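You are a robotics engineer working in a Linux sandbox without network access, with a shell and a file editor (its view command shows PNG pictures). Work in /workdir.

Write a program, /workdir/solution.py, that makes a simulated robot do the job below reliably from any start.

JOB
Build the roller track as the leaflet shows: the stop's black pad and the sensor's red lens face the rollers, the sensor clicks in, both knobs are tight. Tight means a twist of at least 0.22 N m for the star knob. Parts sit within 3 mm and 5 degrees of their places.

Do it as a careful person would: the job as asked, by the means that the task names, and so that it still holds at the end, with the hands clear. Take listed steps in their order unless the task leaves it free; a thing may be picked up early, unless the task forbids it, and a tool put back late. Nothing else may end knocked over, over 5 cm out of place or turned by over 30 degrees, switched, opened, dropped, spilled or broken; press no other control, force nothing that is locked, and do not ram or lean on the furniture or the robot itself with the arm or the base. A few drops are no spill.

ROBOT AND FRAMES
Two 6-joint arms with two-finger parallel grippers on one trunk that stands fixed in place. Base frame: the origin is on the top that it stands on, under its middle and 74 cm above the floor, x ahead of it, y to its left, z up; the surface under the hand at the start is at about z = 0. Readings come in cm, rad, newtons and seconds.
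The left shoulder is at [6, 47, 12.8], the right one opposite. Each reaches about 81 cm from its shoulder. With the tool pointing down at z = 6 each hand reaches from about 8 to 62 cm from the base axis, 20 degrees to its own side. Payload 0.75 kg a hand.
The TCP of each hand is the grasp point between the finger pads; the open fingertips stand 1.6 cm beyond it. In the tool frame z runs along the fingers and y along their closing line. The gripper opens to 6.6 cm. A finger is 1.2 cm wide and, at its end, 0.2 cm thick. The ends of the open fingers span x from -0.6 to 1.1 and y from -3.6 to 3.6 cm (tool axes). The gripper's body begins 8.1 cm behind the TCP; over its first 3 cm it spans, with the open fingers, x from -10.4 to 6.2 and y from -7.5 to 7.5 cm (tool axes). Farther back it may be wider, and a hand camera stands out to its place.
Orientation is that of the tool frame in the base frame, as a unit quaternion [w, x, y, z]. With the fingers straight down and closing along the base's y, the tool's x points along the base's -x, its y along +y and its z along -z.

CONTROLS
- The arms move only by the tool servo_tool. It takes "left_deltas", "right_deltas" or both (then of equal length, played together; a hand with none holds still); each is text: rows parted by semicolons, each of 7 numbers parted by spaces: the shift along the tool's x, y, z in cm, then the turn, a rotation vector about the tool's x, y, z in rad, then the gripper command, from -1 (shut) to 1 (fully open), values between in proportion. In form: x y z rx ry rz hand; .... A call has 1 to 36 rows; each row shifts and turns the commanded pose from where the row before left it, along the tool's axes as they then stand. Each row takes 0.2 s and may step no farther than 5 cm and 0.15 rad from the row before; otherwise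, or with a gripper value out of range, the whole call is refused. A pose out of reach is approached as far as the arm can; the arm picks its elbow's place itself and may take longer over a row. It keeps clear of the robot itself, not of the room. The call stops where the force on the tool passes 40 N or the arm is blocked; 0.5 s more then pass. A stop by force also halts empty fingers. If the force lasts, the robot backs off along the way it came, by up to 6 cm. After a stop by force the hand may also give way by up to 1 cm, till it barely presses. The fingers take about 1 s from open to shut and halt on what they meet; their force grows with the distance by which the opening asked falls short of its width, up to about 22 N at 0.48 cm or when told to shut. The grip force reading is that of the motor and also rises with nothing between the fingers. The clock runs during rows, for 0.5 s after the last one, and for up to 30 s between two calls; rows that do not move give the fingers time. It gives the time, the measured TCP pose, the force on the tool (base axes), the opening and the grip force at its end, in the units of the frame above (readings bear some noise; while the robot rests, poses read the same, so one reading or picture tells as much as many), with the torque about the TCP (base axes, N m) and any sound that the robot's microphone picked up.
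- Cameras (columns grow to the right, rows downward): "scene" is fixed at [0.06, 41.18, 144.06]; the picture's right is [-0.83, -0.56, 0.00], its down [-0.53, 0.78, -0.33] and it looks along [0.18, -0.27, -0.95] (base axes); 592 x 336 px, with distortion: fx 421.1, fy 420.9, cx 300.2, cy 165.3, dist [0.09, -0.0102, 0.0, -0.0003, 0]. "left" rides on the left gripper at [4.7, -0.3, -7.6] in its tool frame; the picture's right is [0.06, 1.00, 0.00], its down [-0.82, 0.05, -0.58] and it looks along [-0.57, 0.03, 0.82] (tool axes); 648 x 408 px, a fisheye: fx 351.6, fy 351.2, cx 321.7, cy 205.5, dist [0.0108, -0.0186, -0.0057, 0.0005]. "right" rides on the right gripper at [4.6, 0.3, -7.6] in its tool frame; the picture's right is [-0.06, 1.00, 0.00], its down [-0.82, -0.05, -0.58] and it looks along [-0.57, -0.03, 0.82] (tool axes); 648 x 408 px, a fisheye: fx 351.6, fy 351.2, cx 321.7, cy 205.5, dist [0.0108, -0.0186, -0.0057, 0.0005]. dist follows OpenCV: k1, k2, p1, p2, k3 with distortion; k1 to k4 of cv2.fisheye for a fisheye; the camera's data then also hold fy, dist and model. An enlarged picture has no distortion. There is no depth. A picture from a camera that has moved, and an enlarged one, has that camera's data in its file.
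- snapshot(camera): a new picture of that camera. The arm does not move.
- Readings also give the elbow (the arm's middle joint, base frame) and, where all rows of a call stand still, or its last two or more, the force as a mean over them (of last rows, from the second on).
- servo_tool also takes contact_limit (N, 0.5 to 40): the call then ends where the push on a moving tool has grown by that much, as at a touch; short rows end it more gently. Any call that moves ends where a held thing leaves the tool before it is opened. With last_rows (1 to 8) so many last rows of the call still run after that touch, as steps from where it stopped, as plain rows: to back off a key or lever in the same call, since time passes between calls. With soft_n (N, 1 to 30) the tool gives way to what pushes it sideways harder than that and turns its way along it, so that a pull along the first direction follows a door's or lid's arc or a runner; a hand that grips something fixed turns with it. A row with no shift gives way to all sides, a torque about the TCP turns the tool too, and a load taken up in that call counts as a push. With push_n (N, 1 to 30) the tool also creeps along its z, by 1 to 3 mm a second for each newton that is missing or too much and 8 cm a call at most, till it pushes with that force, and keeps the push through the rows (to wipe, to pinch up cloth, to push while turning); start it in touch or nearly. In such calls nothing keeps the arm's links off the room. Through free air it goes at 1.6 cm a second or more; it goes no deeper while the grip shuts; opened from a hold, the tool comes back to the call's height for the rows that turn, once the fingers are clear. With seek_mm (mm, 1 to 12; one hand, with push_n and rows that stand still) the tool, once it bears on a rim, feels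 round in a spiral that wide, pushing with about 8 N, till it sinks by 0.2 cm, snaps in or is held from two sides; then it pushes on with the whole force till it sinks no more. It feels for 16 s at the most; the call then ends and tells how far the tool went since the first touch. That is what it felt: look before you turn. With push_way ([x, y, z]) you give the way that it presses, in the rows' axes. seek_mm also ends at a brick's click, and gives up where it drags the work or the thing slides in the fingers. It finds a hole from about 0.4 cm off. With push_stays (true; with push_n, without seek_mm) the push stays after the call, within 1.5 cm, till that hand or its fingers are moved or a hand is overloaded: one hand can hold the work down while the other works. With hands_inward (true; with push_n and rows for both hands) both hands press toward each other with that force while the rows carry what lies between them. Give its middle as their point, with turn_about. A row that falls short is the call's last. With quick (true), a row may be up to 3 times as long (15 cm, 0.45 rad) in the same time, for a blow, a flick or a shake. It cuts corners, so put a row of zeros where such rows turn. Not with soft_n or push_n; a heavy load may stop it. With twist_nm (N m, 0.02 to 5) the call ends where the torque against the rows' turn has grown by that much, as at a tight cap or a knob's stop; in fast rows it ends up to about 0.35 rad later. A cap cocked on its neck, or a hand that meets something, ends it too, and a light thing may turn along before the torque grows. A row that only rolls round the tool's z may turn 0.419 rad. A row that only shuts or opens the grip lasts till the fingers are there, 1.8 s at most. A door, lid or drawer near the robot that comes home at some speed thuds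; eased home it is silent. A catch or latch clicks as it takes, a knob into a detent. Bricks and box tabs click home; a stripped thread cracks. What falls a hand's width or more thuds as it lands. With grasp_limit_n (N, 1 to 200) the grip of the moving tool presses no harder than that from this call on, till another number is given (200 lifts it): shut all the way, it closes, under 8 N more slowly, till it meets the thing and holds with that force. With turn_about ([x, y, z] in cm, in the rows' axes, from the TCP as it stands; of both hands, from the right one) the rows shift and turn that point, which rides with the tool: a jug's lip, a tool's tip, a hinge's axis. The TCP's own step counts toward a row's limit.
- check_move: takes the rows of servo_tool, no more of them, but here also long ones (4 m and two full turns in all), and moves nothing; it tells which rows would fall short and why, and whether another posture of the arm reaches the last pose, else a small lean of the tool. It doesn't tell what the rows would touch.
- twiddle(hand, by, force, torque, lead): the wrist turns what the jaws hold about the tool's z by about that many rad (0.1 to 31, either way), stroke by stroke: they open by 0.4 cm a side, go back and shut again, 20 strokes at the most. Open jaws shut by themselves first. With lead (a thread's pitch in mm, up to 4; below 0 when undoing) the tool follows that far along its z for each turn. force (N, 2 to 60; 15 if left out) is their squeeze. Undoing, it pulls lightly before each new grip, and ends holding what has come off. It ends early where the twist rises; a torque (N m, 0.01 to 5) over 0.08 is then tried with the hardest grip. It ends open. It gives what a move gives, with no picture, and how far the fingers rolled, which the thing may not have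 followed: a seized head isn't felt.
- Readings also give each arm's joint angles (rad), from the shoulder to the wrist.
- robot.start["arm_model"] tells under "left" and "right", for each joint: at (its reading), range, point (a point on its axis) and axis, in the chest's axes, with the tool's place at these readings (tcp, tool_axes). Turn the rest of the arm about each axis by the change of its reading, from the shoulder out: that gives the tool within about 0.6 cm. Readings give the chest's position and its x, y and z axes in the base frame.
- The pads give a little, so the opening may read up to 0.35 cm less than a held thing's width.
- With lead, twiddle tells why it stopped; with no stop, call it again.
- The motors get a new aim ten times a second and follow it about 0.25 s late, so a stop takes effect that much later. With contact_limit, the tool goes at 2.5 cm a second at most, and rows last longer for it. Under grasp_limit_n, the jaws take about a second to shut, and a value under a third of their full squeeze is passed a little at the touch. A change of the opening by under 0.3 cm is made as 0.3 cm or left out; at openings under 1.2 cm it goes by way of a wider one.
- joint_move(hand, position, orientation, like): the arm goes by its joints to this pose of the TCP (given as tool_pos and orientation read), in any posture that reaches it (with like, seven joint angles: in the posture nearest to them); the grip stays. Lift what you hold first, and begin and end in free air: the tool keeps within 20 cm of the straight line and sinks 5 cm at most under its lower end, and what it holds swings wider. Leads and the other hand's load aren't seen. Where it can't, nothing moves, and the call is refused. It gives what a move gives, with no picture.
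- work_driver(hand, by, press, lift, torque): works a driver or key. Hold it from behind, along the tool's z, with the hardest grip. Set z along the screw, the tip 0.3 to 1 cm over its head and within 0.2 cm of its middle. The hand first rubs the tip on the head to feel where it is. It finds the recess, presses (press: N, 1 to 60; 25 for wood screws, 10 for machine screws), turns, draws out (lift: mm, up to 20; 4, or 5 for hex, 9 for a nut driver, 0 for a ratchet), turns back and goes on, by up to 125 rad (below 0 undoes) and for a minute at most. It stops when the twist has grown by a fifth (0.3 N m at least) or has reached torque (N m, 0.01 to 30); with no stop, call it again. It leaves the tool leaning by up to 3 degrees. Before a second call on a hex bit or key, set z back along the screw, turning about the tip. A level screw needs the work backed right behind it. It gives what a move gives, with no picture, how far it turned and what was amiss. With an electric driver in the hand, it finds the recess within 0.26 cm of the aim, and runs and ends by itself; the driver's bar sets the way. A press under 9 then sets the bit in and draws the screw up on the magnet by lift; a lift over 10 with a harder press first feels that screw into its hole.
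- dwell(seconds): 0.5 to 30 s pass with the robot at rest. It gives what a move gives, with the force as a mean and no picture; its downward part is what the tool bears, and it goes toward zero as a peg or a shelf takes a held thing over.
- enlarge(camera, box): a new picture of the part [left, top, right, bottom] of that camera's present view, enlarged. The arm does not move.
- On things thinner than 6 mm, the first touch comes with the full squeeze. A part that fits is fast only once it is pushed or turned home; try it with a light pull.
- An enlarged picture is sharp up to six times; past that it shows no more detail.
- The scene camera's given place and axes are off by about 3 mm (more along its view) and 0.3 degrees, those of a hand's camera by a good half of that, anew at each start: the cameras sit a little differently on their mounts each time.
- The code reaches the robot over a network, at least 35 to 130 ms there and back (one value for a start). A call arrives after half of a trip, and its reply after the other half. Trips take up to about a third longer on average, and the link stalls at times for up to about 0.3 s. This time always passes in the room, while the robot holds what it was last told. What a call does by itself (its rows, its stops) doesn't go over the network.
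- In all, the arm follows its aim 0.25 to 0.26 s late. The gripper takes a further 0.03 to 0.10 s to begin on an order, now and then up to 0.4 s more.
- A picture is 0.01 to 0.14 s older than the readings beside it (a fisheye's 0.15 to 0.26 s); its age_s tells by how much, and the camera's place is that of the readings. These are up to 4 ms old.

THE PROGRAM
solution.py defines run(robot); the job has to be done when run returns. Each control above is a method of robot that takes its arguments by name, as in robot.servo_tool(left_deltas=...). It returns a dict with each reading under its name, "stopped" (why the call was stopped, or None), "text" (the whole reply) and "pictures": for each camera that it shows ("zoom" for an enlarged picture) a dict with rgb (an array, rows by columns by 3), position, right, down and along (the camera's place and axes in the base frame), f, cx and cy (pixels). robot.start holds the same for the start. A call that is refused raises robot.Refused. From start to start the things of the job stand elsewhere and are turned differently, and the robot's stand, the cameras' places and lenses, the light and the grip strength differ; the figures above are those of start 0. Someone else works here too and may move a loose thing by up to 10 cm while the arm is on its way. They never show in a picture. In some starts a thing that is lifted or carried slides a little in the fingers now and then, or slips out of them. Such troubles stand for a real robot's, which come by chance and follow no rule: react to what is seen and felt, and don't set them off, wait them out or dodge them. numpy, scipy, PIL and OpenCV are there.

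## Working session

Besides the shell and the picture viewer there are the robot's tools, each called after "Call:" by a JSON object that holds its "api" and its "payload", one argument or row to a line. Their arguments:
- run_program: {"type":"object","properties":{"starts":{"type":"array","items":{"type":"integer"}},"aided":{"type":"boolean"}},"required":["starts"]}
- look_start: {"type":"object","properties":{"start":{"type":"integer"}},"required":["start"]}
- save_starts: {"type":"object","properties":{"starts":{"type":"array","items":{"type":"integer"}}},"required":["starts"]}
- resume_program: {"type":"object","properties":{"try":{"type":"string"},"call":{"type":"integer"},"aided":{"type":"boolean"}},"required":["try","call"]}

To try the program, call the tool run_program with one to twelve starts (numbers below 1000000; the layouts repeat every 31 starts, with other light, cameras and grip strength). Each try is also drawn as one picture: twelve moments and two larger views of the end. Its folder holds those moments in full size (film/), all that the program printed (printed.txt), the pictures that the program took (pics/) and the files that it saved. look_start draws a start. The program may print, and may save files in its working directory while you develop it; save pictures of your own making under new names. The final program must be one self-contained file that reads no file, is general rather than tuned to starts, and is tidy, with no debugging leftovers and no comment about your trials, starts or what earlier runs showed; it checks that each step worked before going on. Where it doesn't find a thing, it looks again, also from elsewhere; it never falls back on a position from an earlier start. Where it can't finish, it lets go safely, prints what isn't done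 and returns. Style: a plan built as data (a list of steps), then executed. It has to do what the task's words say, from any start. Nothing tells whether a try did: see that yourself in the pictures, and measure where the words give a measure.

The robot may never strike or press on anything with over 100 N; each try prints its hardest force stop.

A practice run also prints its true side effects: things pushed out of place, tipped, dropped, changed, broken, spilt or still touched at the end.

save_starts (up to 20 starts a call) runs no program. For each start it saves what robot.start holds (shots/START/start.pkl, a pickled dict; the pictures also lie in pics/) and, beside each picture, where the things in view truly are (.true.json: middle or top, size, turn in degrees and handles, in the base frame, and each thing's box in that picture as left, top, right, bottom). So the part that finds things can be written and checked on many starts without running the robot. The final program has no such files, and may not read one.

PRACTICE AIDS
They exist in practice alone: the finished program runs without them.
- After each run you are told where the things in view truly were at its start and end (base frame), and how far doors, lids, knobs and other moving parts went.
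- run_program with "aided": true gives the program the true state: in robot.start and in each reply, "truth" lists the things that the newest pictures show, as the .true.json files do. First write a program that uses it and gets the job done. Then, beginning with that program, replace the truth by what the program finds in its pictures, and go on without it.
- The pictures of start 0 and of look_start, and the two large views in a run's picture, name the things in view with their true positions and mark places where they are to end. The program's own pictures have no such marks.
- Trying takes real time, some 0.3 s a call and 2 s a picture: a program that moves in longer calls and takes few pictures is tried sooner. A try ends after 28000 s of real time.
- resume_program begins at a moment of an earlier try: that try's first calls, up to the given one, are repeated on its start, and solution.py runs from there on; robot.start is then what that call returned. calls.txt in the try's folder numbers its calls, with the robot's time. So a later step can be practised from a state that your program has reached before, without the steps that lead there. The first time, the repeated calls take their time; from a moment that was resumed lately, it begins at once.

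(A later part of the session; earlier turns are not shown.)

```bash
cd /workdir && cat src/e_arm.py src/g_planner.py
```

```text
# --------------------------------------------------------------------------------------
# The arms
# --------------------------------------------------------------------------------------

SIDES = {"left": 1, "right": -1}
LOWEST = np.array([-1.2, -0.6, 0.3, -2.0, 0.3, -2.9])       # the joints' range that is used
HIGHEST = np.array([1.75, 1.19, 2.75, 2.0, 2.12, 2.9])
STRETCH = 60.25                                             # from the shoulder to the wrist, at most
BEND = np.r_[np.full(3, 0.06), np.full(3, 0.12 * DEG)]      # what the joints' offsets leave unexplained
DOWN = np.diag([-1.0, 1.0, -1.0])


def shoulder(side):
    return np.array([6, 47 * side, 12.8])


def links(side, q):
    """The poses of the upper arm, the forearm and the tool."""
    upper = pose(shoulder(side), rot_z(-side * q[0]) @ rot_y(q[1]))
    fore = upper @ pose((6, 0, 30), rot_y(q[2]))
    return upper, fore, fore @ pose((0, 0, 30), rot_z(-side * q[3]) @ rot_y(q[4]) @ rot_z(-side * q[5])) @ pose((0, 0, 20))


def forward(side, q):
    return links(side, q)[2]


def jacobian(side, q):
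    T = forward(side, q)
    return np.array([difference(T, forward(side, q + d)) * 1e4 for d in np.eye(6) * 1e-4]).T


def wrist(side, T):
    """Where the wrist is, seen from the shoulder, for one or many poses of the tool."""
    return T[..., :3, 3] - 20 * T[..., :3, 2] - shoulder(side)


def joints(side, T):
    """The joint angles for one or many poses of the tool; out of reach, the elbow is straight."""
    w, upper, kink = wrist(side, T), np.hypot(6, 30), np.arctan2(6, 30)
    bend = np.arccos(np.clip(((w ** 2).sum(-1) - upper ** 2 - 900) / (60 * upper), -1, 1))
    swing = np.arctan2(w[..., 1], w[..., 0])
    lean = (np.arctan2(np.hypot(w[..., 0], w[..., 1]), w[..., 2])
            - np.arctan2(30 * np.sin(bend), upper + 30 * np.cos(bend)) - kink)
    (s, c), (sp, cp) = ((np.sin(a), np.cos(a)) for a in (swing, lean + bend + kink))
    M = np.stack([c * cp, s * cp, -sp, -s, c, 0 * c, c * sp, s * sp, cp], -1).reshape(T.shape[:-2] + (3, 3)) @ T[..., :3, :3]
    return np.stack([-side * swing, lean, bend + kink, -side * np.arctan2(M[..., 1, 2], M[..., 0, 2]),
                     np.arccos(np.clip(M[..., 2, 2], -1, 1)), -side * np.arctan2(M[..., 2, 1], -M[..., 2, 0])], -1)


def text(rows):
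    return ";".join(" ".join(f"{value:.5f}" for value in row) for row in rows)


class Arm:
    """An arm with its hand and camera. Poses and joint angles are true ones unless called read."""

    found = True

    def __init__(self, name, belief, call, start):
        self.name, self.side, self.belief, self.call = name, SIDES[name], belief, call
        self.offsets, self.bend = np.zeros(6), np.zeros(6)
        self.offset_span = belief.add(self.correct_offsets, np.array([1.8, 0.9, 0.9, 3.2, 3.2, 3.2]) * DEG)
        self.bend_span = belief.add(self.correct_bend, BEND)
        # A joint comes to rest short of its command by its sag, and by its friction in the way it moved.
        self.sag = np.array([0.04, -0.57, 0.2, 0.07, -0.15, -0.22]) * DEG
        self.friction = np.array([0.3, 0.83, 0.25, 0.17, 0.15, 0.37]) * DEG
        self.read, self.held, self.opening = None, None, WIDE
        self.update(start)
        self.aim, self.aim_known = self.read, False
        self.camera = Camera(belief, name, start["pictures"][name], self)

    def correct_offsets(self, step):
        self.offsets = self.offsets + step

    def correct_bend(self, step):
        self.bend = self.bend + step

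    def update(self, reply):
        """Takes in new readings."""
        q = np.delete(reply[self.name + "_joint angles"], 2)
        miss = np.array(reply[self.name + "_tool_pos"]) - forward(self.side, q)[:3, 3]
        q += np.linalg.pinv(forward(self.side, q)[:3, :3] @ jacobian(self.side, q)[:3], 0.05) @ miss
        if self.read is not None:
            keep = np.exp(-np.linalg.norm(q - self.read) / 1.5)
            self.belief.fade(self.bend_span, keep, np.diag((1 - keep ** 2) * BEND ** 2))
            self.bend = self.bend * keep
        self.read, self.gap = q, reply[self.name + "_finger_gap"]
        self.force, self.torque = (np.array(reply[self.name + key]) for key in ("_wrist_force", "_ft_torque"))

    def hold(self, thing, place, spread):
        thing.put(place, spread, self)
        self.held = thing

    # What follows from the readings

    @property
    def q(self):
        return self.read + self.offsets

    @property
    def pose(self):
        return forward(self.side, self.q) @ nudge(self.bend)

    def slopes(self):
        return jacobian(self.side, self.q) @ self.belief.rows(self.offset_span) + self.belief.rows(self.bend_span)

    def joints(self, tools):
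        return joints(self.side, tools @ inverse(nudge(self.bend)))

    def bodies(self):
        upper, fore, tool = links(self.side, self.q)
        return ([(LINK, upper), (LINK, upper @ pose((5, 0, 0))), (LINK, fore), (HAND, tool)]
                + [(shape, tool @ T) for shape, T in fingers(self.gap)])

    def balls(self, tools):
        """The middles of balls that cover the elbow and the forearm, for many poses of the tool."""
        q = self.joints(tools)
        out = np.c_[np.cos(q[:, 0]), -self.side * np.sin(q[:, 0]), np.zeros(len(q))]
        s, c = np.sin(q[:, 1:2]), np.cos(q[:, 1:2])
        back, elbow = ((29 * s + x * c) * out + (29 * c - x * s) * UP for x in (0, 6))
        forearm = [elbow + share * (wrist(self.side, tools) - elbow) for share in (0, 0.2, 0.4, 0.6, 0.8)]
        return shoulder(self.side) + np.stack([back] + forearm, 1)

    def strain(self, tools):
        """How awkward poses of the tool are; infinite where the arm does not get there."""
        q, stretch = self.joints(tools), np.linalg.norm(wrist(self.side, tools), axis=-1)
        read, tilt = q - self.offsets, np.arccos(np.clip(-tools[..., 2, 2], -1, 1))
        cost = ((tilt / 0.35) ** 2 + (np.maximum(stretch - 56.5, 0) / 2) ** 2 + (q[..., 3] / 0.7) ** 2
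                + (np.maximum(np.abs(read[..., 5]) - 2.2, 0) / 0.4) ** 2 + (np.maximum(read[..., 4] - 1.9, 0) / 0.15) ** 2
                + (np.minimum(q[..., 1], 0) / 0.2) ** 2 + (np.minimum(read[..., 4] - 0.7, 0) / 0.15) ** 2)
        return np.where((read > LOWEST).all(-1) & (read < HIGHEST).all(-1) & (stretch < STRETCH), cost, np.inf)

    def within_reach(self, tool, stretch=STRETCH - 0.2):
        """The pose, drawn level toward the shoulder as far as the arm needs it."""
        w = wrist(self.side, tool)
        excess = np.hypot(*w[:2]) - np.sqrt(max(stretch ** 2 - w[2] ** 2, 100))
        return shifted(tool, -max(excess, 0) * unit(w * [1, 1, 0]))

    # Moving

    def servo(self, rows, **options):
        reply = self.call("servo_tool", **{self.name + "_deltas": text(rows)}, **options)
        reply["cut short"] = reply["stopped"] or "out of reach" in reply["text"] and "out of reach"
        if reply["cut short"] or "push_n" in options:
            self.lose_aim()
        return reply

    def lose_aim(self):
        """After a stop, or a motion that the robot steered by itself, the command can only be guessed."""
        self.aim, self.aim_known = self.read + self.sag, False

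    def press(self, force, **options):
        """Pushes straight down."""
        way = (-self.pose[2, :3]).round(4).tolist()
        return self.servo([np.r_[np.zeros(6), self.grip]] * (2 if options else 20), push_n=force, push_way=way, **options)

    def take_aim(self):
        """Gives the arm its present pose as a command, so that what it aims at is known again."""
        tool = forward(self.side, self.read)
        self.aim, self.aim_known = self.read, True
        self.call("joint_move", hand=self.name, position=tool[:3, 3].tolist(), like=np.insert(self.read, 2, 0).tolist(),
                  orientation=np.roll(Rotation.from_matrix(tool[:3, :3]).as_quat(), 1).tolist())

    @property
    def grip(self):
        return 2 * self.opening / WIDE - 1

    def set_opening(self, opening):
        if opening != self.opening:
            self.opening = opening
            self.servo([np.r_[np.zeros(6), self.grip]] * 2)

    def follow(self, path, free=True, **options):
        """Moves through joint angles, with the commands ahead of them by each joint's lag.

        In free air, what the joints then lack refines their lags, and a stop is a setback.
        """
        slack, last, way, run, aims = self.aim - self.read, self.read, np.zeros(6), np.zeros(6), []
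        for q in np.array(path) - self.offsets:
            step = q - last
            run, way = np.where(step * way > 0, run, 0) + np.abs(step), np.where(step != 0, np.sign(step), way)
            slack = slack + np.minimum(np.abs(step) / (0.04 * DEG), 1) * (self.sag + way * self.friction - slack)
            aims.append(q + slack)
            last = q
        tools = [forward(self.side, q) for q in [self.aim] + aims]
        self.aim = aims[-1]
        reply = self.servo([np.r_[difference(A, B), self.grip] for A, B in zip(tools, tools[1:])], **options)
        DEV.moved(self, last, way, run, free, reply)  #D
        if self.held and self.gap < 0.5:
            raise Setback(f"the {self.held.kind.name} has slipped out")
        if free and reply["cut short"]:
            raise Setback(f"the {self.name} arm was stopped: {reply['cut short']}")
        if free and self.aim_known:
            lack = np.clip(last - self.read, -0.6 * DEG, 0.6 * DEG) * (run > 0.1 * DEG)
            self.sag = self.sag + 0.45 * lack
            self.friction = np.maximum(self.friction + 0.12 * way * lack, 0)
        return reply

    def leg(self, start, goal):
        """Joint angles from one pose to another: along a straight line if that is short, else by the joints."""
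        way, a, b = difference(start, goal), self.joints(start), self.joints(goal)
        shares = np.linspace(0, 1, int(np.abs((b - a) * (40, 40, 30, 15, 15, 10)).max()) + 5)
        if np.linalg.norm(way[:3]) < 20 and np.abs(b - a)[3:].max() < 0.6:
            return self.joints(np.array([start @ nudge(way * share) for share in shares]))
        return a + np.outer(shares, b - a)

    def swing(self, legs):
        """Moves along the legs, gently off and on in each."""
        path = []
        for leg in legs:
            tools = [forward(self.side, q) for q in leg]
            steps = np.array([difference(A, B) for A, B in zip(tools, tools[1:])]).reshape(-1, 2, 3)
            gone = np.r_[0, np.cumsum((np.linalg.norm(steps, axis=2) / (3.2, 0.11)).max(axis=1) + 1e-6)]
            pieces = int(1.5 * gone[-1] / 32) + 1
            for k in range(pieces):
                marks = gone[-1] * (k + eased(int(1.5 * gone[-1] / pieces) + 3)) / pieces
                if len(path) + len(marks) > 36:
                    self.follow(path)
                    path = []
                path += list(np.array([np.interp(marks, gone, angles) for angles in leg.T]).T)
        self.follow(path)

    def line(self, tool, step=0.8, free=True):
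        """Moves straight, by about `step` a row."""
        start = self.pose
        way = difference(start, tool)
        count = min(int(max(np.linalg.norm(way[:3]) / step, np.linalg.norm(way[3:]) / 0.04)) + 2, 36)
        return self.follow([self.joints(start @ nudge(way * share)) for share in eased(count)], free)

    def roll(self, angle, step=0.14, **options):
        """Turns the hand about its axis, and returns how far it got; whatever push there is stays."""
        start, angles = self.q, np.linspace(0, angle, int(abs(angle) / step) + 2)[1:]
        self.follow(start - np.outer(angles, np.eye(6)[5] * self.side), free=False, **options)
        return self.side * (start - self.q)[5]

    def settle(self, tool, points, tolerance, tries=6):
        """Corrects the pose till the points, given in the tool's axes, are where they belong."""
        def miss(T):
            return np.linalg.norm((apply(T, points) - apply(tool, points)) * (1, 1, 0.4), axis=1).max()

        choices = np.array(list(itertools.product((0, 1), repeat=6)))[1:]
        for _ in range(tries):
            if miss(self.pose) < tolerance:
                break
            lack = self.joints(tool) - self.q
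            targets = self.q + choices * lack
            merits = [miss(forward(self.side, q) @ nudge(self.bend)) for q in targets] + 0.012 * choices.sum(1)
            self.follow([targets[merits.argmin()]] * 2)
        DEV.log("settled %.2f" % miss(self.pose))  #D


def eased(count):
    shares = np.arange(1, count + 1) / count
    return shares ** 2 * (3 - 2 * shares)


# --------------------------------------------------------------------------------------
# Choosing the hand, the grasp, and where to set a part down if it has to be taken anew
# --------------------------------------------------------------------------------------

SLACK = 1.5         # how much wider than a part the fingers open around it
REGRASP = 9.0       # the cost of setting a part down and taking it again


class Transfer:
    """One carry of a part: by which arm, in which grasp, and to which pose (None for its seat)."""

    def __init__(self, arm, grasp, spot):
        self.arm, self.grasp, self.spot = arm, grasp, spot


def free_spots(cell, thing):
    """Poses in which the thing could rest on the bench, and a cost for how cramped each is."""
    kind, others = thing.kind, cell.obstacles([thing])[1:] + [(BENCH_FRONT, pose())]
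    places, apart = box(np.arange(11, 62, 1.0), np.arange(-48, 49, 1.0), (0.6,)), 4 if kind.shape.radius < 5 else 2
    room, chosen = distance(places, others), []
    while room.max() > 3.2:
        chosen.append(places[room.argmax()] * (1, 1, 0))
        room[np.linalg.norm(places - chosen[-1], axis=1) < apart] = 0
    yaws = (0,) if kind is KNOB else range(0, 360, 20 if kind is SENSOR else 15)
    turned = np.array([flat(0, 0, yaw * DEG) @ rest for yaw in yaws for rest in kind.rests[:kind.steady]])
    spots = np.array([shifted(turned, place) for place in chosen]).reshape(-1, 4, 4)
    room = distance(apply(spots, kind.skin[:16 if kind.shape.radius < 5 else 50]), others, 5).min(axis=1)
    return spots[room > 1.5], 6 / room[room > 1.5]


def plan_transfer(cell, thing, seat):
    """The first carry of the cheapest chain of carries that brings the thing to its seat."""
    kind, holder = thing.kind, thing.base if thing.base in cell.arms else None
    goals = np.array([cell.frame.pose @ seat.pose @ twin for twin in kind.twins])
    options = [(arm, grasp) for arm in cell.arms for grasp in kind.grasps]
    if holder:
        options.append((holder, Grasp(inverse(thing.local), holder.gap, 0)))

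    def cheapest(spots, cramped, most):
        places = np.concatenate([[thing.pose], goals, spots])
        is_goal = (np.arange(len(places)) > 0) & (np.arange(len(places)) <= len(goals))
        lifts = np.where(is_goal, seat.gates[0] + 0.7, 2.5)[:, None] * UP
        costs = np.array([np.maximum(*(arm.strain(shifted(places @ grasp.pose, by)) for by in (0, lifts))) + grasp.cost
                          for arm, grasp in options]).T
        for k, (arm, grasp) in enumerate(options):
            costs[is_goal, k] += np.where(-(goals @ grasp.pose)[:, 2, 2] < np.cos(seat.lean), np.inf, 0)
        if holder:
            costs[0] = np.inf
            costs[0, -1] = 0
        stay = np.r_[np.inf, np.full(len(goals), np.inf), REGRASP + cramped]
        unchecked = np.isfinite(costs)
        unchecked[0] &= not holder
        while True:
            values = [np.where(is_goal, 0, np.inf)]
            onward = [(costs + values[0][:, None]).min(axis=0)]
            for _ in range(2 if len(spots) else 0):
                values.append(np.where(is_goal, 0, stay + (costs + onward[-1]).min(axis=1)))
                onward.append((costs + values[-1][:, None]).min(axis=0))
            if not (costs[0] + onward[-1]).min() < most:
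                return None
            chain, at = [], 0
            while not is_goal[at]:
                k = (costs[at] + onward.pop()).argmin()
                chain += [(at, k), ((costs[:, k] + values.pop()).argmin(), k)]
                at = chain[-1][0]
            for k in {k for at, k in chain if unchecked[at, k]}:
                (arm, grasp), index = options[k], np.flatnonzero(unchecked[:, k])
                for back in (0, 2.5):
                    tools = places[index] @ grasp.pose @ pose((0, 0, -back))
                    clear = cell.clearance(arm, tools, grasp.width + SLACK, [thing], loaded=False, far=6.5) > 0.08
                    costs[index[~clear], k], index = np.inf, index[clear]
                unchecked[:, k] = False
            if all(np.isfinite(costs[link]) for link in chain):
                at, k = chain[1]
                DEV.log("plan", kind.name, [(options[k][0].name, int(k), "%.0f" % costs[at, k], places[at][:2, 3].round().tolist()) for at, k in chain])  #D
                return Transfer(*options[k], None if is_goal[at] else places[at])

    transfer = cheapest(np.zeros((0, 4, 4)), np.zeros(0), REGRASP) or cheapest(*free_spots(cell, thing), np.inf)
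    if not transfer:
        raise Setback(f"no way is seen to bring the {kind.name} to its place")
    return transfer


def spot_for(cell, arm):
    """A place on the bench where the arm can set down what it holds."""
    spots, cramped = free_spots(cell, arm.held)
    tools = spots @ inverse(arm.held.local)
    costs = arm.strain(tools) + cramped
    for k in np.argsort(costs)[:min(np.isfinite(costs).sum(), 300)]:
        if cell.clearance(arm, [tools[k]], arm.gap + SLACK, loaded=False)[0] > 0.08:
            return spots[k]
    raise Setback(f"there is no place to set down the {arm.held.kind.name}")
```

```bash
cd /workdir && cat src/f_cell.py src/z_plan.py
```

```text
# --------------------------------------------------------------------------------------
# The work cell: looking, finding things, and getting about
# --------------------------------------------------------------------------------------

KIT = [FRAME, CRADLE, CRADLE, *[BRAKE] * 2, *[STEEL] * 4, LEAFLET, BENCH, GUIDE, GUIDE, STOP, SENSOR, KNOB, KNOB]
ANYWHERE = (6, -72), (76, 72)
STRETCHES = {FRAME: ((10, -28), (52, 28)), LEAFLET: ((50, -30), (85, 30)), BENCH: ((62, -95), (100, -50))}
SHAKE = np.diag(np.r_[np.full(3, 0.02), np.full(3, 0.04 * DEG)] ** 2)      # of a camera, from picture to picture
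SIGHT = rot_y(-22 * DEG) @ UP       # a line of sight of the hand's camera that the fingers leave free


class Cell:
    def __init__(self, robot):
        self.robot, self.belief, self.resting = robot, Belief(), True
        self.arms = [Arm(name, self.belief, self.call, robot.start) for name in SIDES]
        self.scene = Camera(self.belief, "scene", robot.start["pictures"]["scene"])
        self.things = [Thing(self.belief, kind) for kind in KIT]
        self.frame, self.fallen, self.sounds = self.things[0], [], ""

    def call(self, name, **arguments):
        try:
            reply = getattr(self.robot, name)(**arguments)
        except self.robot.Refused as refusal:
            raise Setback(f"{name} was refused: {refusal}") from refusal
        DEV.called(self, name, arguments, reply)  #D
        if "left_tool_pos" in reply:
            self.resting = name == "dwell"
            self.sounds += "".join(line for line in reply["text"].splitlines() if line.startswith("heard"))
            for arm in self.arms:
                arm.update(reply)
        return reply

    def other(self, arm):
        return self.arms[1 - self.arms.index(arm)]

    def standing(self, without=()):
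        """The things that have been found and are not in a hand."""
        return [t for t in self.things if t.found and t.base not in self.arms and t not in without]

    def missing(self):
        return [t for t in self.things if t.local is None]

    def obstacles(self, without=()):
        return [(TOP, pose()), (TRUNK, pose())] + [t.body for t in self.standing(without)]

    # Looking

    def picture(self, camera, around=None):
        """A new view from the camera; given points in the room, the part around them, enlarged."""
        if not self.resting:
            self.call("dwell", seconds=0.5)
        if around is None:
            return View(self.call("snapshot", camera=camera.name)["pictures"][camera.name])
        size, pixels = camera.lens.size, camera.pixels(camera.lens, around)
        half = np.clip(np.ptp(pixels, axis=0) / 2 + 12, size / 12, size / 2)
        middle = np.clip((pixels.max(0) + pixels.min(0)) / 2, half, size - half)
        corners = [int(value) for value in np.r_[middle - half, middle + half]]
        return View(self.call("enlarge", camera=camera.name, box=corners)["pictures"]["zoom"])

    def blockers(self, camera, without=(), own_fingers=True):
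        """All that may hide something from the camera."""
        bodies = [t.body for t in self.things if t.found and t not in without and t.kind is not BENCH]
        bodies += [(TRUNK, pose())] + [body for arm in self.arms if arm is not camera.base for body in arm.bodies()]
        return bodies + [(shape, camera.pose @ T) for shape, T in camera.riders if own_fingers]

    def in_sight(self, camera, view, points, without=()):
        return camera.shows(view, points) & ~hidden(points, camera.pose[:3, 3], self.blockers(camera, without))

    def fit(self, camera, view, things):
        slopes = np.vstack([node.slopes() for node in [camera] + things])
        spread = slopes @ self.belief.covariance @ slopes.T
        spread[:6, :6] += SHAKE
        others = self.blockers(camera, things, own_fingers=False)
        return Fit(view, camera.pose, [t.body for t in things], spread, others, camera.riders), slopes

    def measure(self, camera, view, things, guesses=3):
        """Learns from the things that the view shows. Returns those, and those that it should show but doesn't."""
        fit, slopes = self.fit(camera, view, things)
        fit.solve(guesses)
        due = [(t, match) for t, match, shown in zip(things, fit.match, fit.shown) if shown > 5]
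        seen, missed = [t for t, match in due if match >= 0.5], [t for t, match in due if match < 0.5]
        DEV.fitted(self, camera, things, fit)  #D
        if seen and missed:
            fit, slopes = self.fit(camera, view, seen)
            fit.solve()
        if seen:
            self.belief.absorb(fit, slopes)
        return seen, missed

    def refit(self, camera, view, thing, spread):
        """Looks for a thing farther around where it was. Tells whether it showed."""
        thing.loosen(spread)
        return bool(self.measure(camera, view, [thing], guesses=8)[0])

    def sort_out(self, camera, view, thing):
        """Settles which way round a thing lies, and returns the fit of that way."""
        fits = []
        for mix_up in [pose()] + thing.kind.mix_ups:
            fit, _ = self.fit(camera, view, [thing])
            fit.start[1], fit.root = fit.start[1] @ mix_up, block_diag(np.eye(6), adjoint(inverse(mix_up))) @ fit.root
            fits.append((fit.solve(), mix_up))
        fit, mix_up = max(fits, key=lambda pair: pair[0].score)
        if len(fits) > 1: DEV.log("sort", thing.kind.name, ["%.1f/%.2f" % (f.score, f.match[0]) for f, _ in fits])  #D
        thing.turn(mix_up)
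        return fit

    def outline(self, things):
        return np.vstack([apply(t.pose, t.kind.skin) for t in things])

    # Finding

    def bench_colour(self, camera, view):
        points = box(range(8, 70, 3), range(-60, 61, 3), (0,))
        points = points[self.in_sight(camera, view, points)]
        return np.median(view.colours(camera.pixels(view, points)), axis=0) if len(points) else np.full(3, 100.0)

    def roller_sort(self, camera, view, roller):
        """Tells by its brightness which sort a roller is; None if too little of it shows."""
        core = apply(roller.pose, roller.kind.core)
        core = core[self.in_sight(camera, view, core, [roller])]
        if len(core) < 10:
            return None
        shade = (np.median(view.colours(camera.pixels(view, core))[:, 1]) + 10) / (self.bench_colour(camera, view)[1] + 10)
        DEV.log("shade %.2f" % shade)  #D
        return STEEL if shade > 0.62 else BRAKE

    def candidates(self, camera, view, kind, stretch, eager):
        """Yields places where a thing of the kind may be: a base, a pose on it, and the doubt about that."""
        if kind in (STEEL, BRAKE):
            for cradle, bed in itertools.product([t for t in self.standing() if t.kind is CRADLE], CRADLE_BEDS):
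                yield cradle, bed, np.r_[0.08, 0.3, 0.03, 0.003, 0, 0.008]
            if not eager:
                return
        placings = [flat(0, 0, yaw * DEG) @ rest for rest in kind.rests for yaw in kind.yaws]
        sweep = Sweep(view, camera.pose, *(stretch or STRETCHES.get(kind, ANYWHERE)), self.blockers(camera))
        for merit, place in sweep.best(kind, placings, 4):
            DEV.log("sweep", camera.name, kind.name, "%.2f" % merit, place[:2, 3])  #D
            if merit > (0.2 if not kind.tint else 0.4 if eager else 0.5):
                yield None, place, on_bench(0.8, min(40 / kind.shape.radius, 12))

    def seek(self, camera, view, things, stretch=None, eager=False):
        """Looks in a view for things whose places are unknown, and makes sure of each in an enlarged picture."""
        zoom = None
        for kind in dict.fromkeys(t.kind for t in things):
            wanted = [t for t in things if t.kind is kind and not t.found]
            for base, place, spread in self.candidates(camera, view, kind, stretch, eager) if wanted else ():
                thing, others = wanted[0], self.obstacles()
                thing.put(place, spread, base)
                if kind.tint:
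                    core, outline = apply(thing.pose, kind.core), self.outline([base or thing])
                    shown = self.in_sight(camera, view, outline, [base, thing] + [t for t in self.things if base and t.base is base])
                    if (distance(core, others).min() < 0 or shown.mean() < (0.35 if eager else 0.55)
                            or kind in (STEEL, BRAKE) and self.roller_sort(camera, view, thing) is not kind):
                        thing.lose()
                        continue
                    if not (zoom and camera.shows(zoom, outline, 12).all()):
                        zoom = self.picture(camera, outline)
                fit = self.sort_out(camera, zoom if kind.tint else view, thing)
                if fit.match[0] > (0.62 if eager else 0.72) and fit.shown[0] > 12 and self.measure(camera, fit.view, [thing])[0]:
                    wanted.remove(thing)
                    if not wanted:
                        break
                else:
                    DEV.fitted(self, camera, [thing], fit, "no")  #D
                    thing.lose()

    def vantages(self, targets):
        """Yields the scene camera, then the hands' cameras as they look at one target after another on their sides."""
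        for arm in self.arms:
            self.park(arm)
        yield self.scene
        for x, y in targets:
            for arm in self.arms:
                self.park(self.other(arm))
                self.view_from(arm, np.array([x, y * arm.side, 0]), 44, pitch=-10)
                yield arm.camera
        yield self.scene

    def search(self, things, targets=((32, 31), (50, 32), (52, 8), (32, 48), (30, 5))):
        """Looks from one place after another till the things are found; the second time round it asks for less."""
        for eager in (False, True):
            for camera in self.vantages(targets):
                self.seek(camera, self.picture(camera), things, eager=eager)
                if all(t.found for t in things):
                    return
        DEV.log("NOT FOUND", [t.kind.name for t in things if not t.found])  #D

    # Getting about

    def clearance(self, arm, tools, gap, without=(), loaded=True, far=8.5):
        """How much room the arm, the hand and what it holds have at each of the poses."""
        tools, (points, radii) = np.array(tools), hand_balls(gap)
        if arm.held and loaded:
            points = np.vstack([points, apply(arm.held.local, arm.held.kind.skin)])
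        radii = np.r_[radii, np.zeros(len(points) - len(radii)), np.full(6, 6.0)]
        bodies = self.obstacles(without) + (self.other(arm).bodies() if loaded else [])
        return (distance(np.hstack([apply(tools, points), arm.balls(tools)]), bodies, far) - radii).min(axis=1)

    def travel(self, arm, goal):
        """Takes the hand to a pose by the lowest way that keeps clear of everything."""
        if not np.isfinite(arm.strain(goal)):
            raise Setback(f"the {arm.name} hand cannot get there")
        if not arm.aim_known:
            arm.take_aim()
        routes = []
        for height, stretch in ((0, 0), (8, 59), (12, 59), (16, 58), (20, 56), (12, 53), (24, 52), (24, 45), (30, 50)):
            vias = [arm.within_reach(raised(T, max(height - T[2, 3], 0)), stretch) for T in (arm.pose, goal) if height]
            vias = [forward(arm.side, np.clip(arm.joints(T), LOWEST + arm.offsets, HIGHEST + arm.offsets)) for T in vias]
            stations = [arm.pose] + [T @ nudge(arm.bend) for T in vias] + [goal]
            legs = [arm.leg(a, b) for a, b in zip(stations, stations[1:]) if np.abs(a - b).max() > 1e-3 or b is goal]
            tools = np.array([forward(arm.side, q) for q in np.vstack(legs)]) @ nudge(arm.bend)
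            room, tips = self.clearance(arm, tools, arm.opening or arm.gap), apply(tools, box((-8, 8), (0,), (0,)))
            gone = np.r_[0, np.cumsum(np.linalg.norm(np.diff(tips, axis=0), axis=2).max(axis=1))]
            needed = np.minimum(np.minimum(room[0] + 0.2 * gone, room[-1] + 0.2 * (gone[-1] - gone)) - 0.15, 2)
            least = np.minimum(np.minimum(room[0] + 0.02 * gone, room[-1] + 0.02 * (gone[-1] - gone)) - 0.15, 0.5)
            routes.append(((room - least).min() >= 0, (room - needed).min(), legs))
            if routes[-1][1] >= 0:
                break
        passable, _, legs = max(routes, key=lambda route: route[:2])
        DEV.log("travel", arm.name, goal[:3, 3], "routes", np.array([r[1] for r in routes]), "%.2f %.2f" % (room[0], room[-1]))  #D
        if not passable:
            raise Setback(f"the {arm.name} hand has no clear way")
        arm.swing(legs)

    def hover(self, arm, tool, back=0.0, up=0.0):
        """Takes the hand about so far back from a pose and so far above it. Tells whether there was room."""
        for share in (1, 0.8, 1.3, 0.6, 1.7, 0.4, 0.2):
            goal = arm.within_reach(raised(tool @ pose((0, 0, -back * share)), up * share))
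            if np.isfinite(arm.strain(goal)) and self.clearance(arm, [goal], arm.opening or arm.gap)[0] > 0.4:
                self.travel(arm, goal)
                return True
        return False

    def view_from(self, arm, target, away, yaw=0, pitch=0):
        """Brings the hand's camera about so far from a point, facing it. Its yaw counts from straight outward."""
        outward = np.arctan2(*(target - shoulder(arm.side))[1::-1])
        choices = np.array(list(itertools.product(range(-120, 121, 20), range(-20, 41, 10), (1, 0.8, 1.25))))
        tools = []
        for aside, tilt, scale in choices:
            R = rot_z(outward + aside * DEG) @ rot_y(-tilt * DEG) @ DOWN
            tools.append(pose(target - R @ (away * scale * SIGHT + arm.camera.local[:3, 3]), R))
        costs = 0.2 * arm.strain(np.array(tools)) + (((choices - (yaw, pitch, 1)) / (40, 15, 0.15)) ** 2).sum(1)
        for k in np.argsort(costs)[:min(np.isfinite(costs).sum(), 60)]:
            if self.clearance(arm, [tools[k]], WIDE)[0] > 2:
                return self.travel(arm, tools[k])
        raise Setback(f"the {arm.name} hand finds no place to look from")

    def park(self, arm):
        """Takes the hand out of the way, with its camera facing the middle of the bench."""
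        place = pose((33, 45 * arm.side, 22), rot_z(-arm.side * 92 * DEG) @ rot_y(-10 * DEG) @ DOWN)
        if np.abs(arm.joints(place) - arm.q).max() > 0.15:
            self.travel(arm, place)

    def survey(self):
        """Finds the frame, learns the arms' errors by looking at it from several sides, and finds the rest."""
        self.search([self.frame], ((30, 0), (26, 6), (34, -6)))
        if not self.frame.found:
            raise Setback("the frame is not to be seen")
        for arm in self.arms:
            for away, yaw, pitch in ((38, 0, -10), (28, 70, 0), (28, -70, 0), (24, 0, 10)):
                self.view_from(arm, self.frame.centre, away, yaw, pitch)
                view = self.picture(arm.camera)
                if yaw > 0:
                    self.sort_out(arm.camera, view, self.frame)
                self.measure(arm.camera, view, [self.frame])
            self.park(arm)
        self.search(self.missing())

    def look_for_missing(self):
        """Looks for the parts that have got lost, first where they fell."""
        while self.fallen:
            thing, place = self.fallen.pop()
            for arm in sorted(self.arms, key=lambda a: np.linalg.norm(a.pose[:3, 3] - place)):
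                if not thing.found:
                    self.park(self.other(arm))
                    arm.set_opening(WIDE)
                    self.view_from(arm, place * (1, 1, 0), 32, pitch=-10)
                    self.seek(arm.camera, self.picture(arm.camera), [thing], (place[:2] - 20, place[:2] + 20))
        if any(t.kind.tint for t in self.missing()):
            self.search([t for t in self.missing() if t.kind.tint])
# --------------------------------------------------------------------------------------
# The plan, in the leaflet's order
# --------------------------------------------------------------------------------------

Step = collections.namedtuple("Step", "name kind skill seat")

PLAN = [
    *[Step(f"{kind.name} in slot {k + 1}", kind, lay_in, Seat(pose((SLOTS[k], 0, 3.4)), [1.05], 0.15))
      for k, kind in enumerate([STEEL] * 4 + [BRAKE] * 2)],
    Step("end stop in its slot", STOP, lay_in, Seat(pose((16.3, 0, 1.45)), [2.65, 1.15], 0.09)),
    Step("sensor clicked in", SENSOR, click_in, Seat(pose((13.7, 14.1, 2.2)), [1.2], 0.09)),
    *[Step(f"guide rail {k + 1} on its pins", GUIDE, lay_in, Seat(pose((0, y, SIDE_TOP)), [2.32, 1.21], 0.08))
      for k, y in enumerate((SIDE_Y, -SIDE_Y))],
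    *[Step(f"star knob {k + 1} tight", KNOB, screw_on, Seat(pose((0, y, 5.67)), [0.75], 0.06, lean=8 * DEG, roll=STROKE))
      for k, y in enumerate((SIDE_Y, -SIDE_Y))],
]
TRIES = 8


def part_for(cell, step):
    """The part to use in a step: the one that it began with, else the nearest free one."""
    parts = [t for t in cell.things if t.kind is step.kind and t.step in (None, step.name)]
    if not any(t.found for t in parts):
        raise Setback(f"no {step.kind.name} is to be seen")
    seat = (cell.frame.pose @ step.seat.pose)[:3, 3]
    part = min([t for t in parts if t.found], key=lambda t: (t.step is None, np.linalg.norm(t.centre - seat)))
    part.step = step.name
    return part


def recover(cell):
    """Gets the hands into free air after a setback, and notes what has fallen."""
    for arm in cell.arms:
        if arm.held and arm.gap < 0.5:
            cell.fallen.append((arm.held, arm.held.centre))
            arm.held.lose()
            arm.held = None
        if not arm.held and not arm.opening:
            arm.set_opening(min(arm.gap + SLACK, WIDE))
        for _ in range(4):
            if cell.clearance(arm, [arm.pose], arm.gap)[0] < 1:
                way = raised(arm.pose, 2) if arm.held else arm.pose @ pose((0, 0, -2))
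                arm.line(arm.within_reach(way, STRETCH + 0.15), 0.5, free=False)


def attempt(cell, name, action):
    """Tries an action again and again, recovering in between. Tells whether it got done."""
    for count in range(TRIES):
        DEV.log("==== STEP", name, count)  #D
        DEV.checkpoint(cell)  #D
        try:
            if count:
                recover(cell)
            action()
            return True
        except Setback as setback:
            print(f"{name}: {setback}")
            DEV.log("SETBACK", setback)  #D
    return False


def carry_out(cell, step):
    cell.look_for_missing()
    part = part_for(cell, step)
    check_seated(cell, step.skill(cell, part, step.seat), part, step.seat)


def finish(cell):
    """Sets down whatever is still held, and takes the hands clear."""
    for arm in cell.arms:
        if arm.held:
            set_down(cell, arm, spot_for(cell, arm))
    for arm in cell.arms:
        cell.park(arm)


def run(robot):
    cell, steps = Cell(robot), list(PLAN)  #F
    cell, steps = DEV.restore(robot) or Cell(robot), [PLAN[k] for k in DEV.opt.get("steps", range(12))]  #D
    if "resume" in DEV.opt or attempt(cell, "survey", cell.survey):  #D
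    if attempt(cell, "survey", cell.survey):  #F
        DEV.state(cell)  #D
        if DEV.opt.get("recover"): recover(cell)  #D
        while steps and attempt(cell, steps[0].name, functools.partial(carry_out, cell, steps[0])):
            steps.pop(0)
    if not attempt(cell, "hands clear", functools.partial(finish, cell)):
        print("Not done: hands clear")
    print("Not done: " + ", ".join(step.name for step in steps) if steps else "The roller track is built.")
    DEV.state(cell)  #D
```

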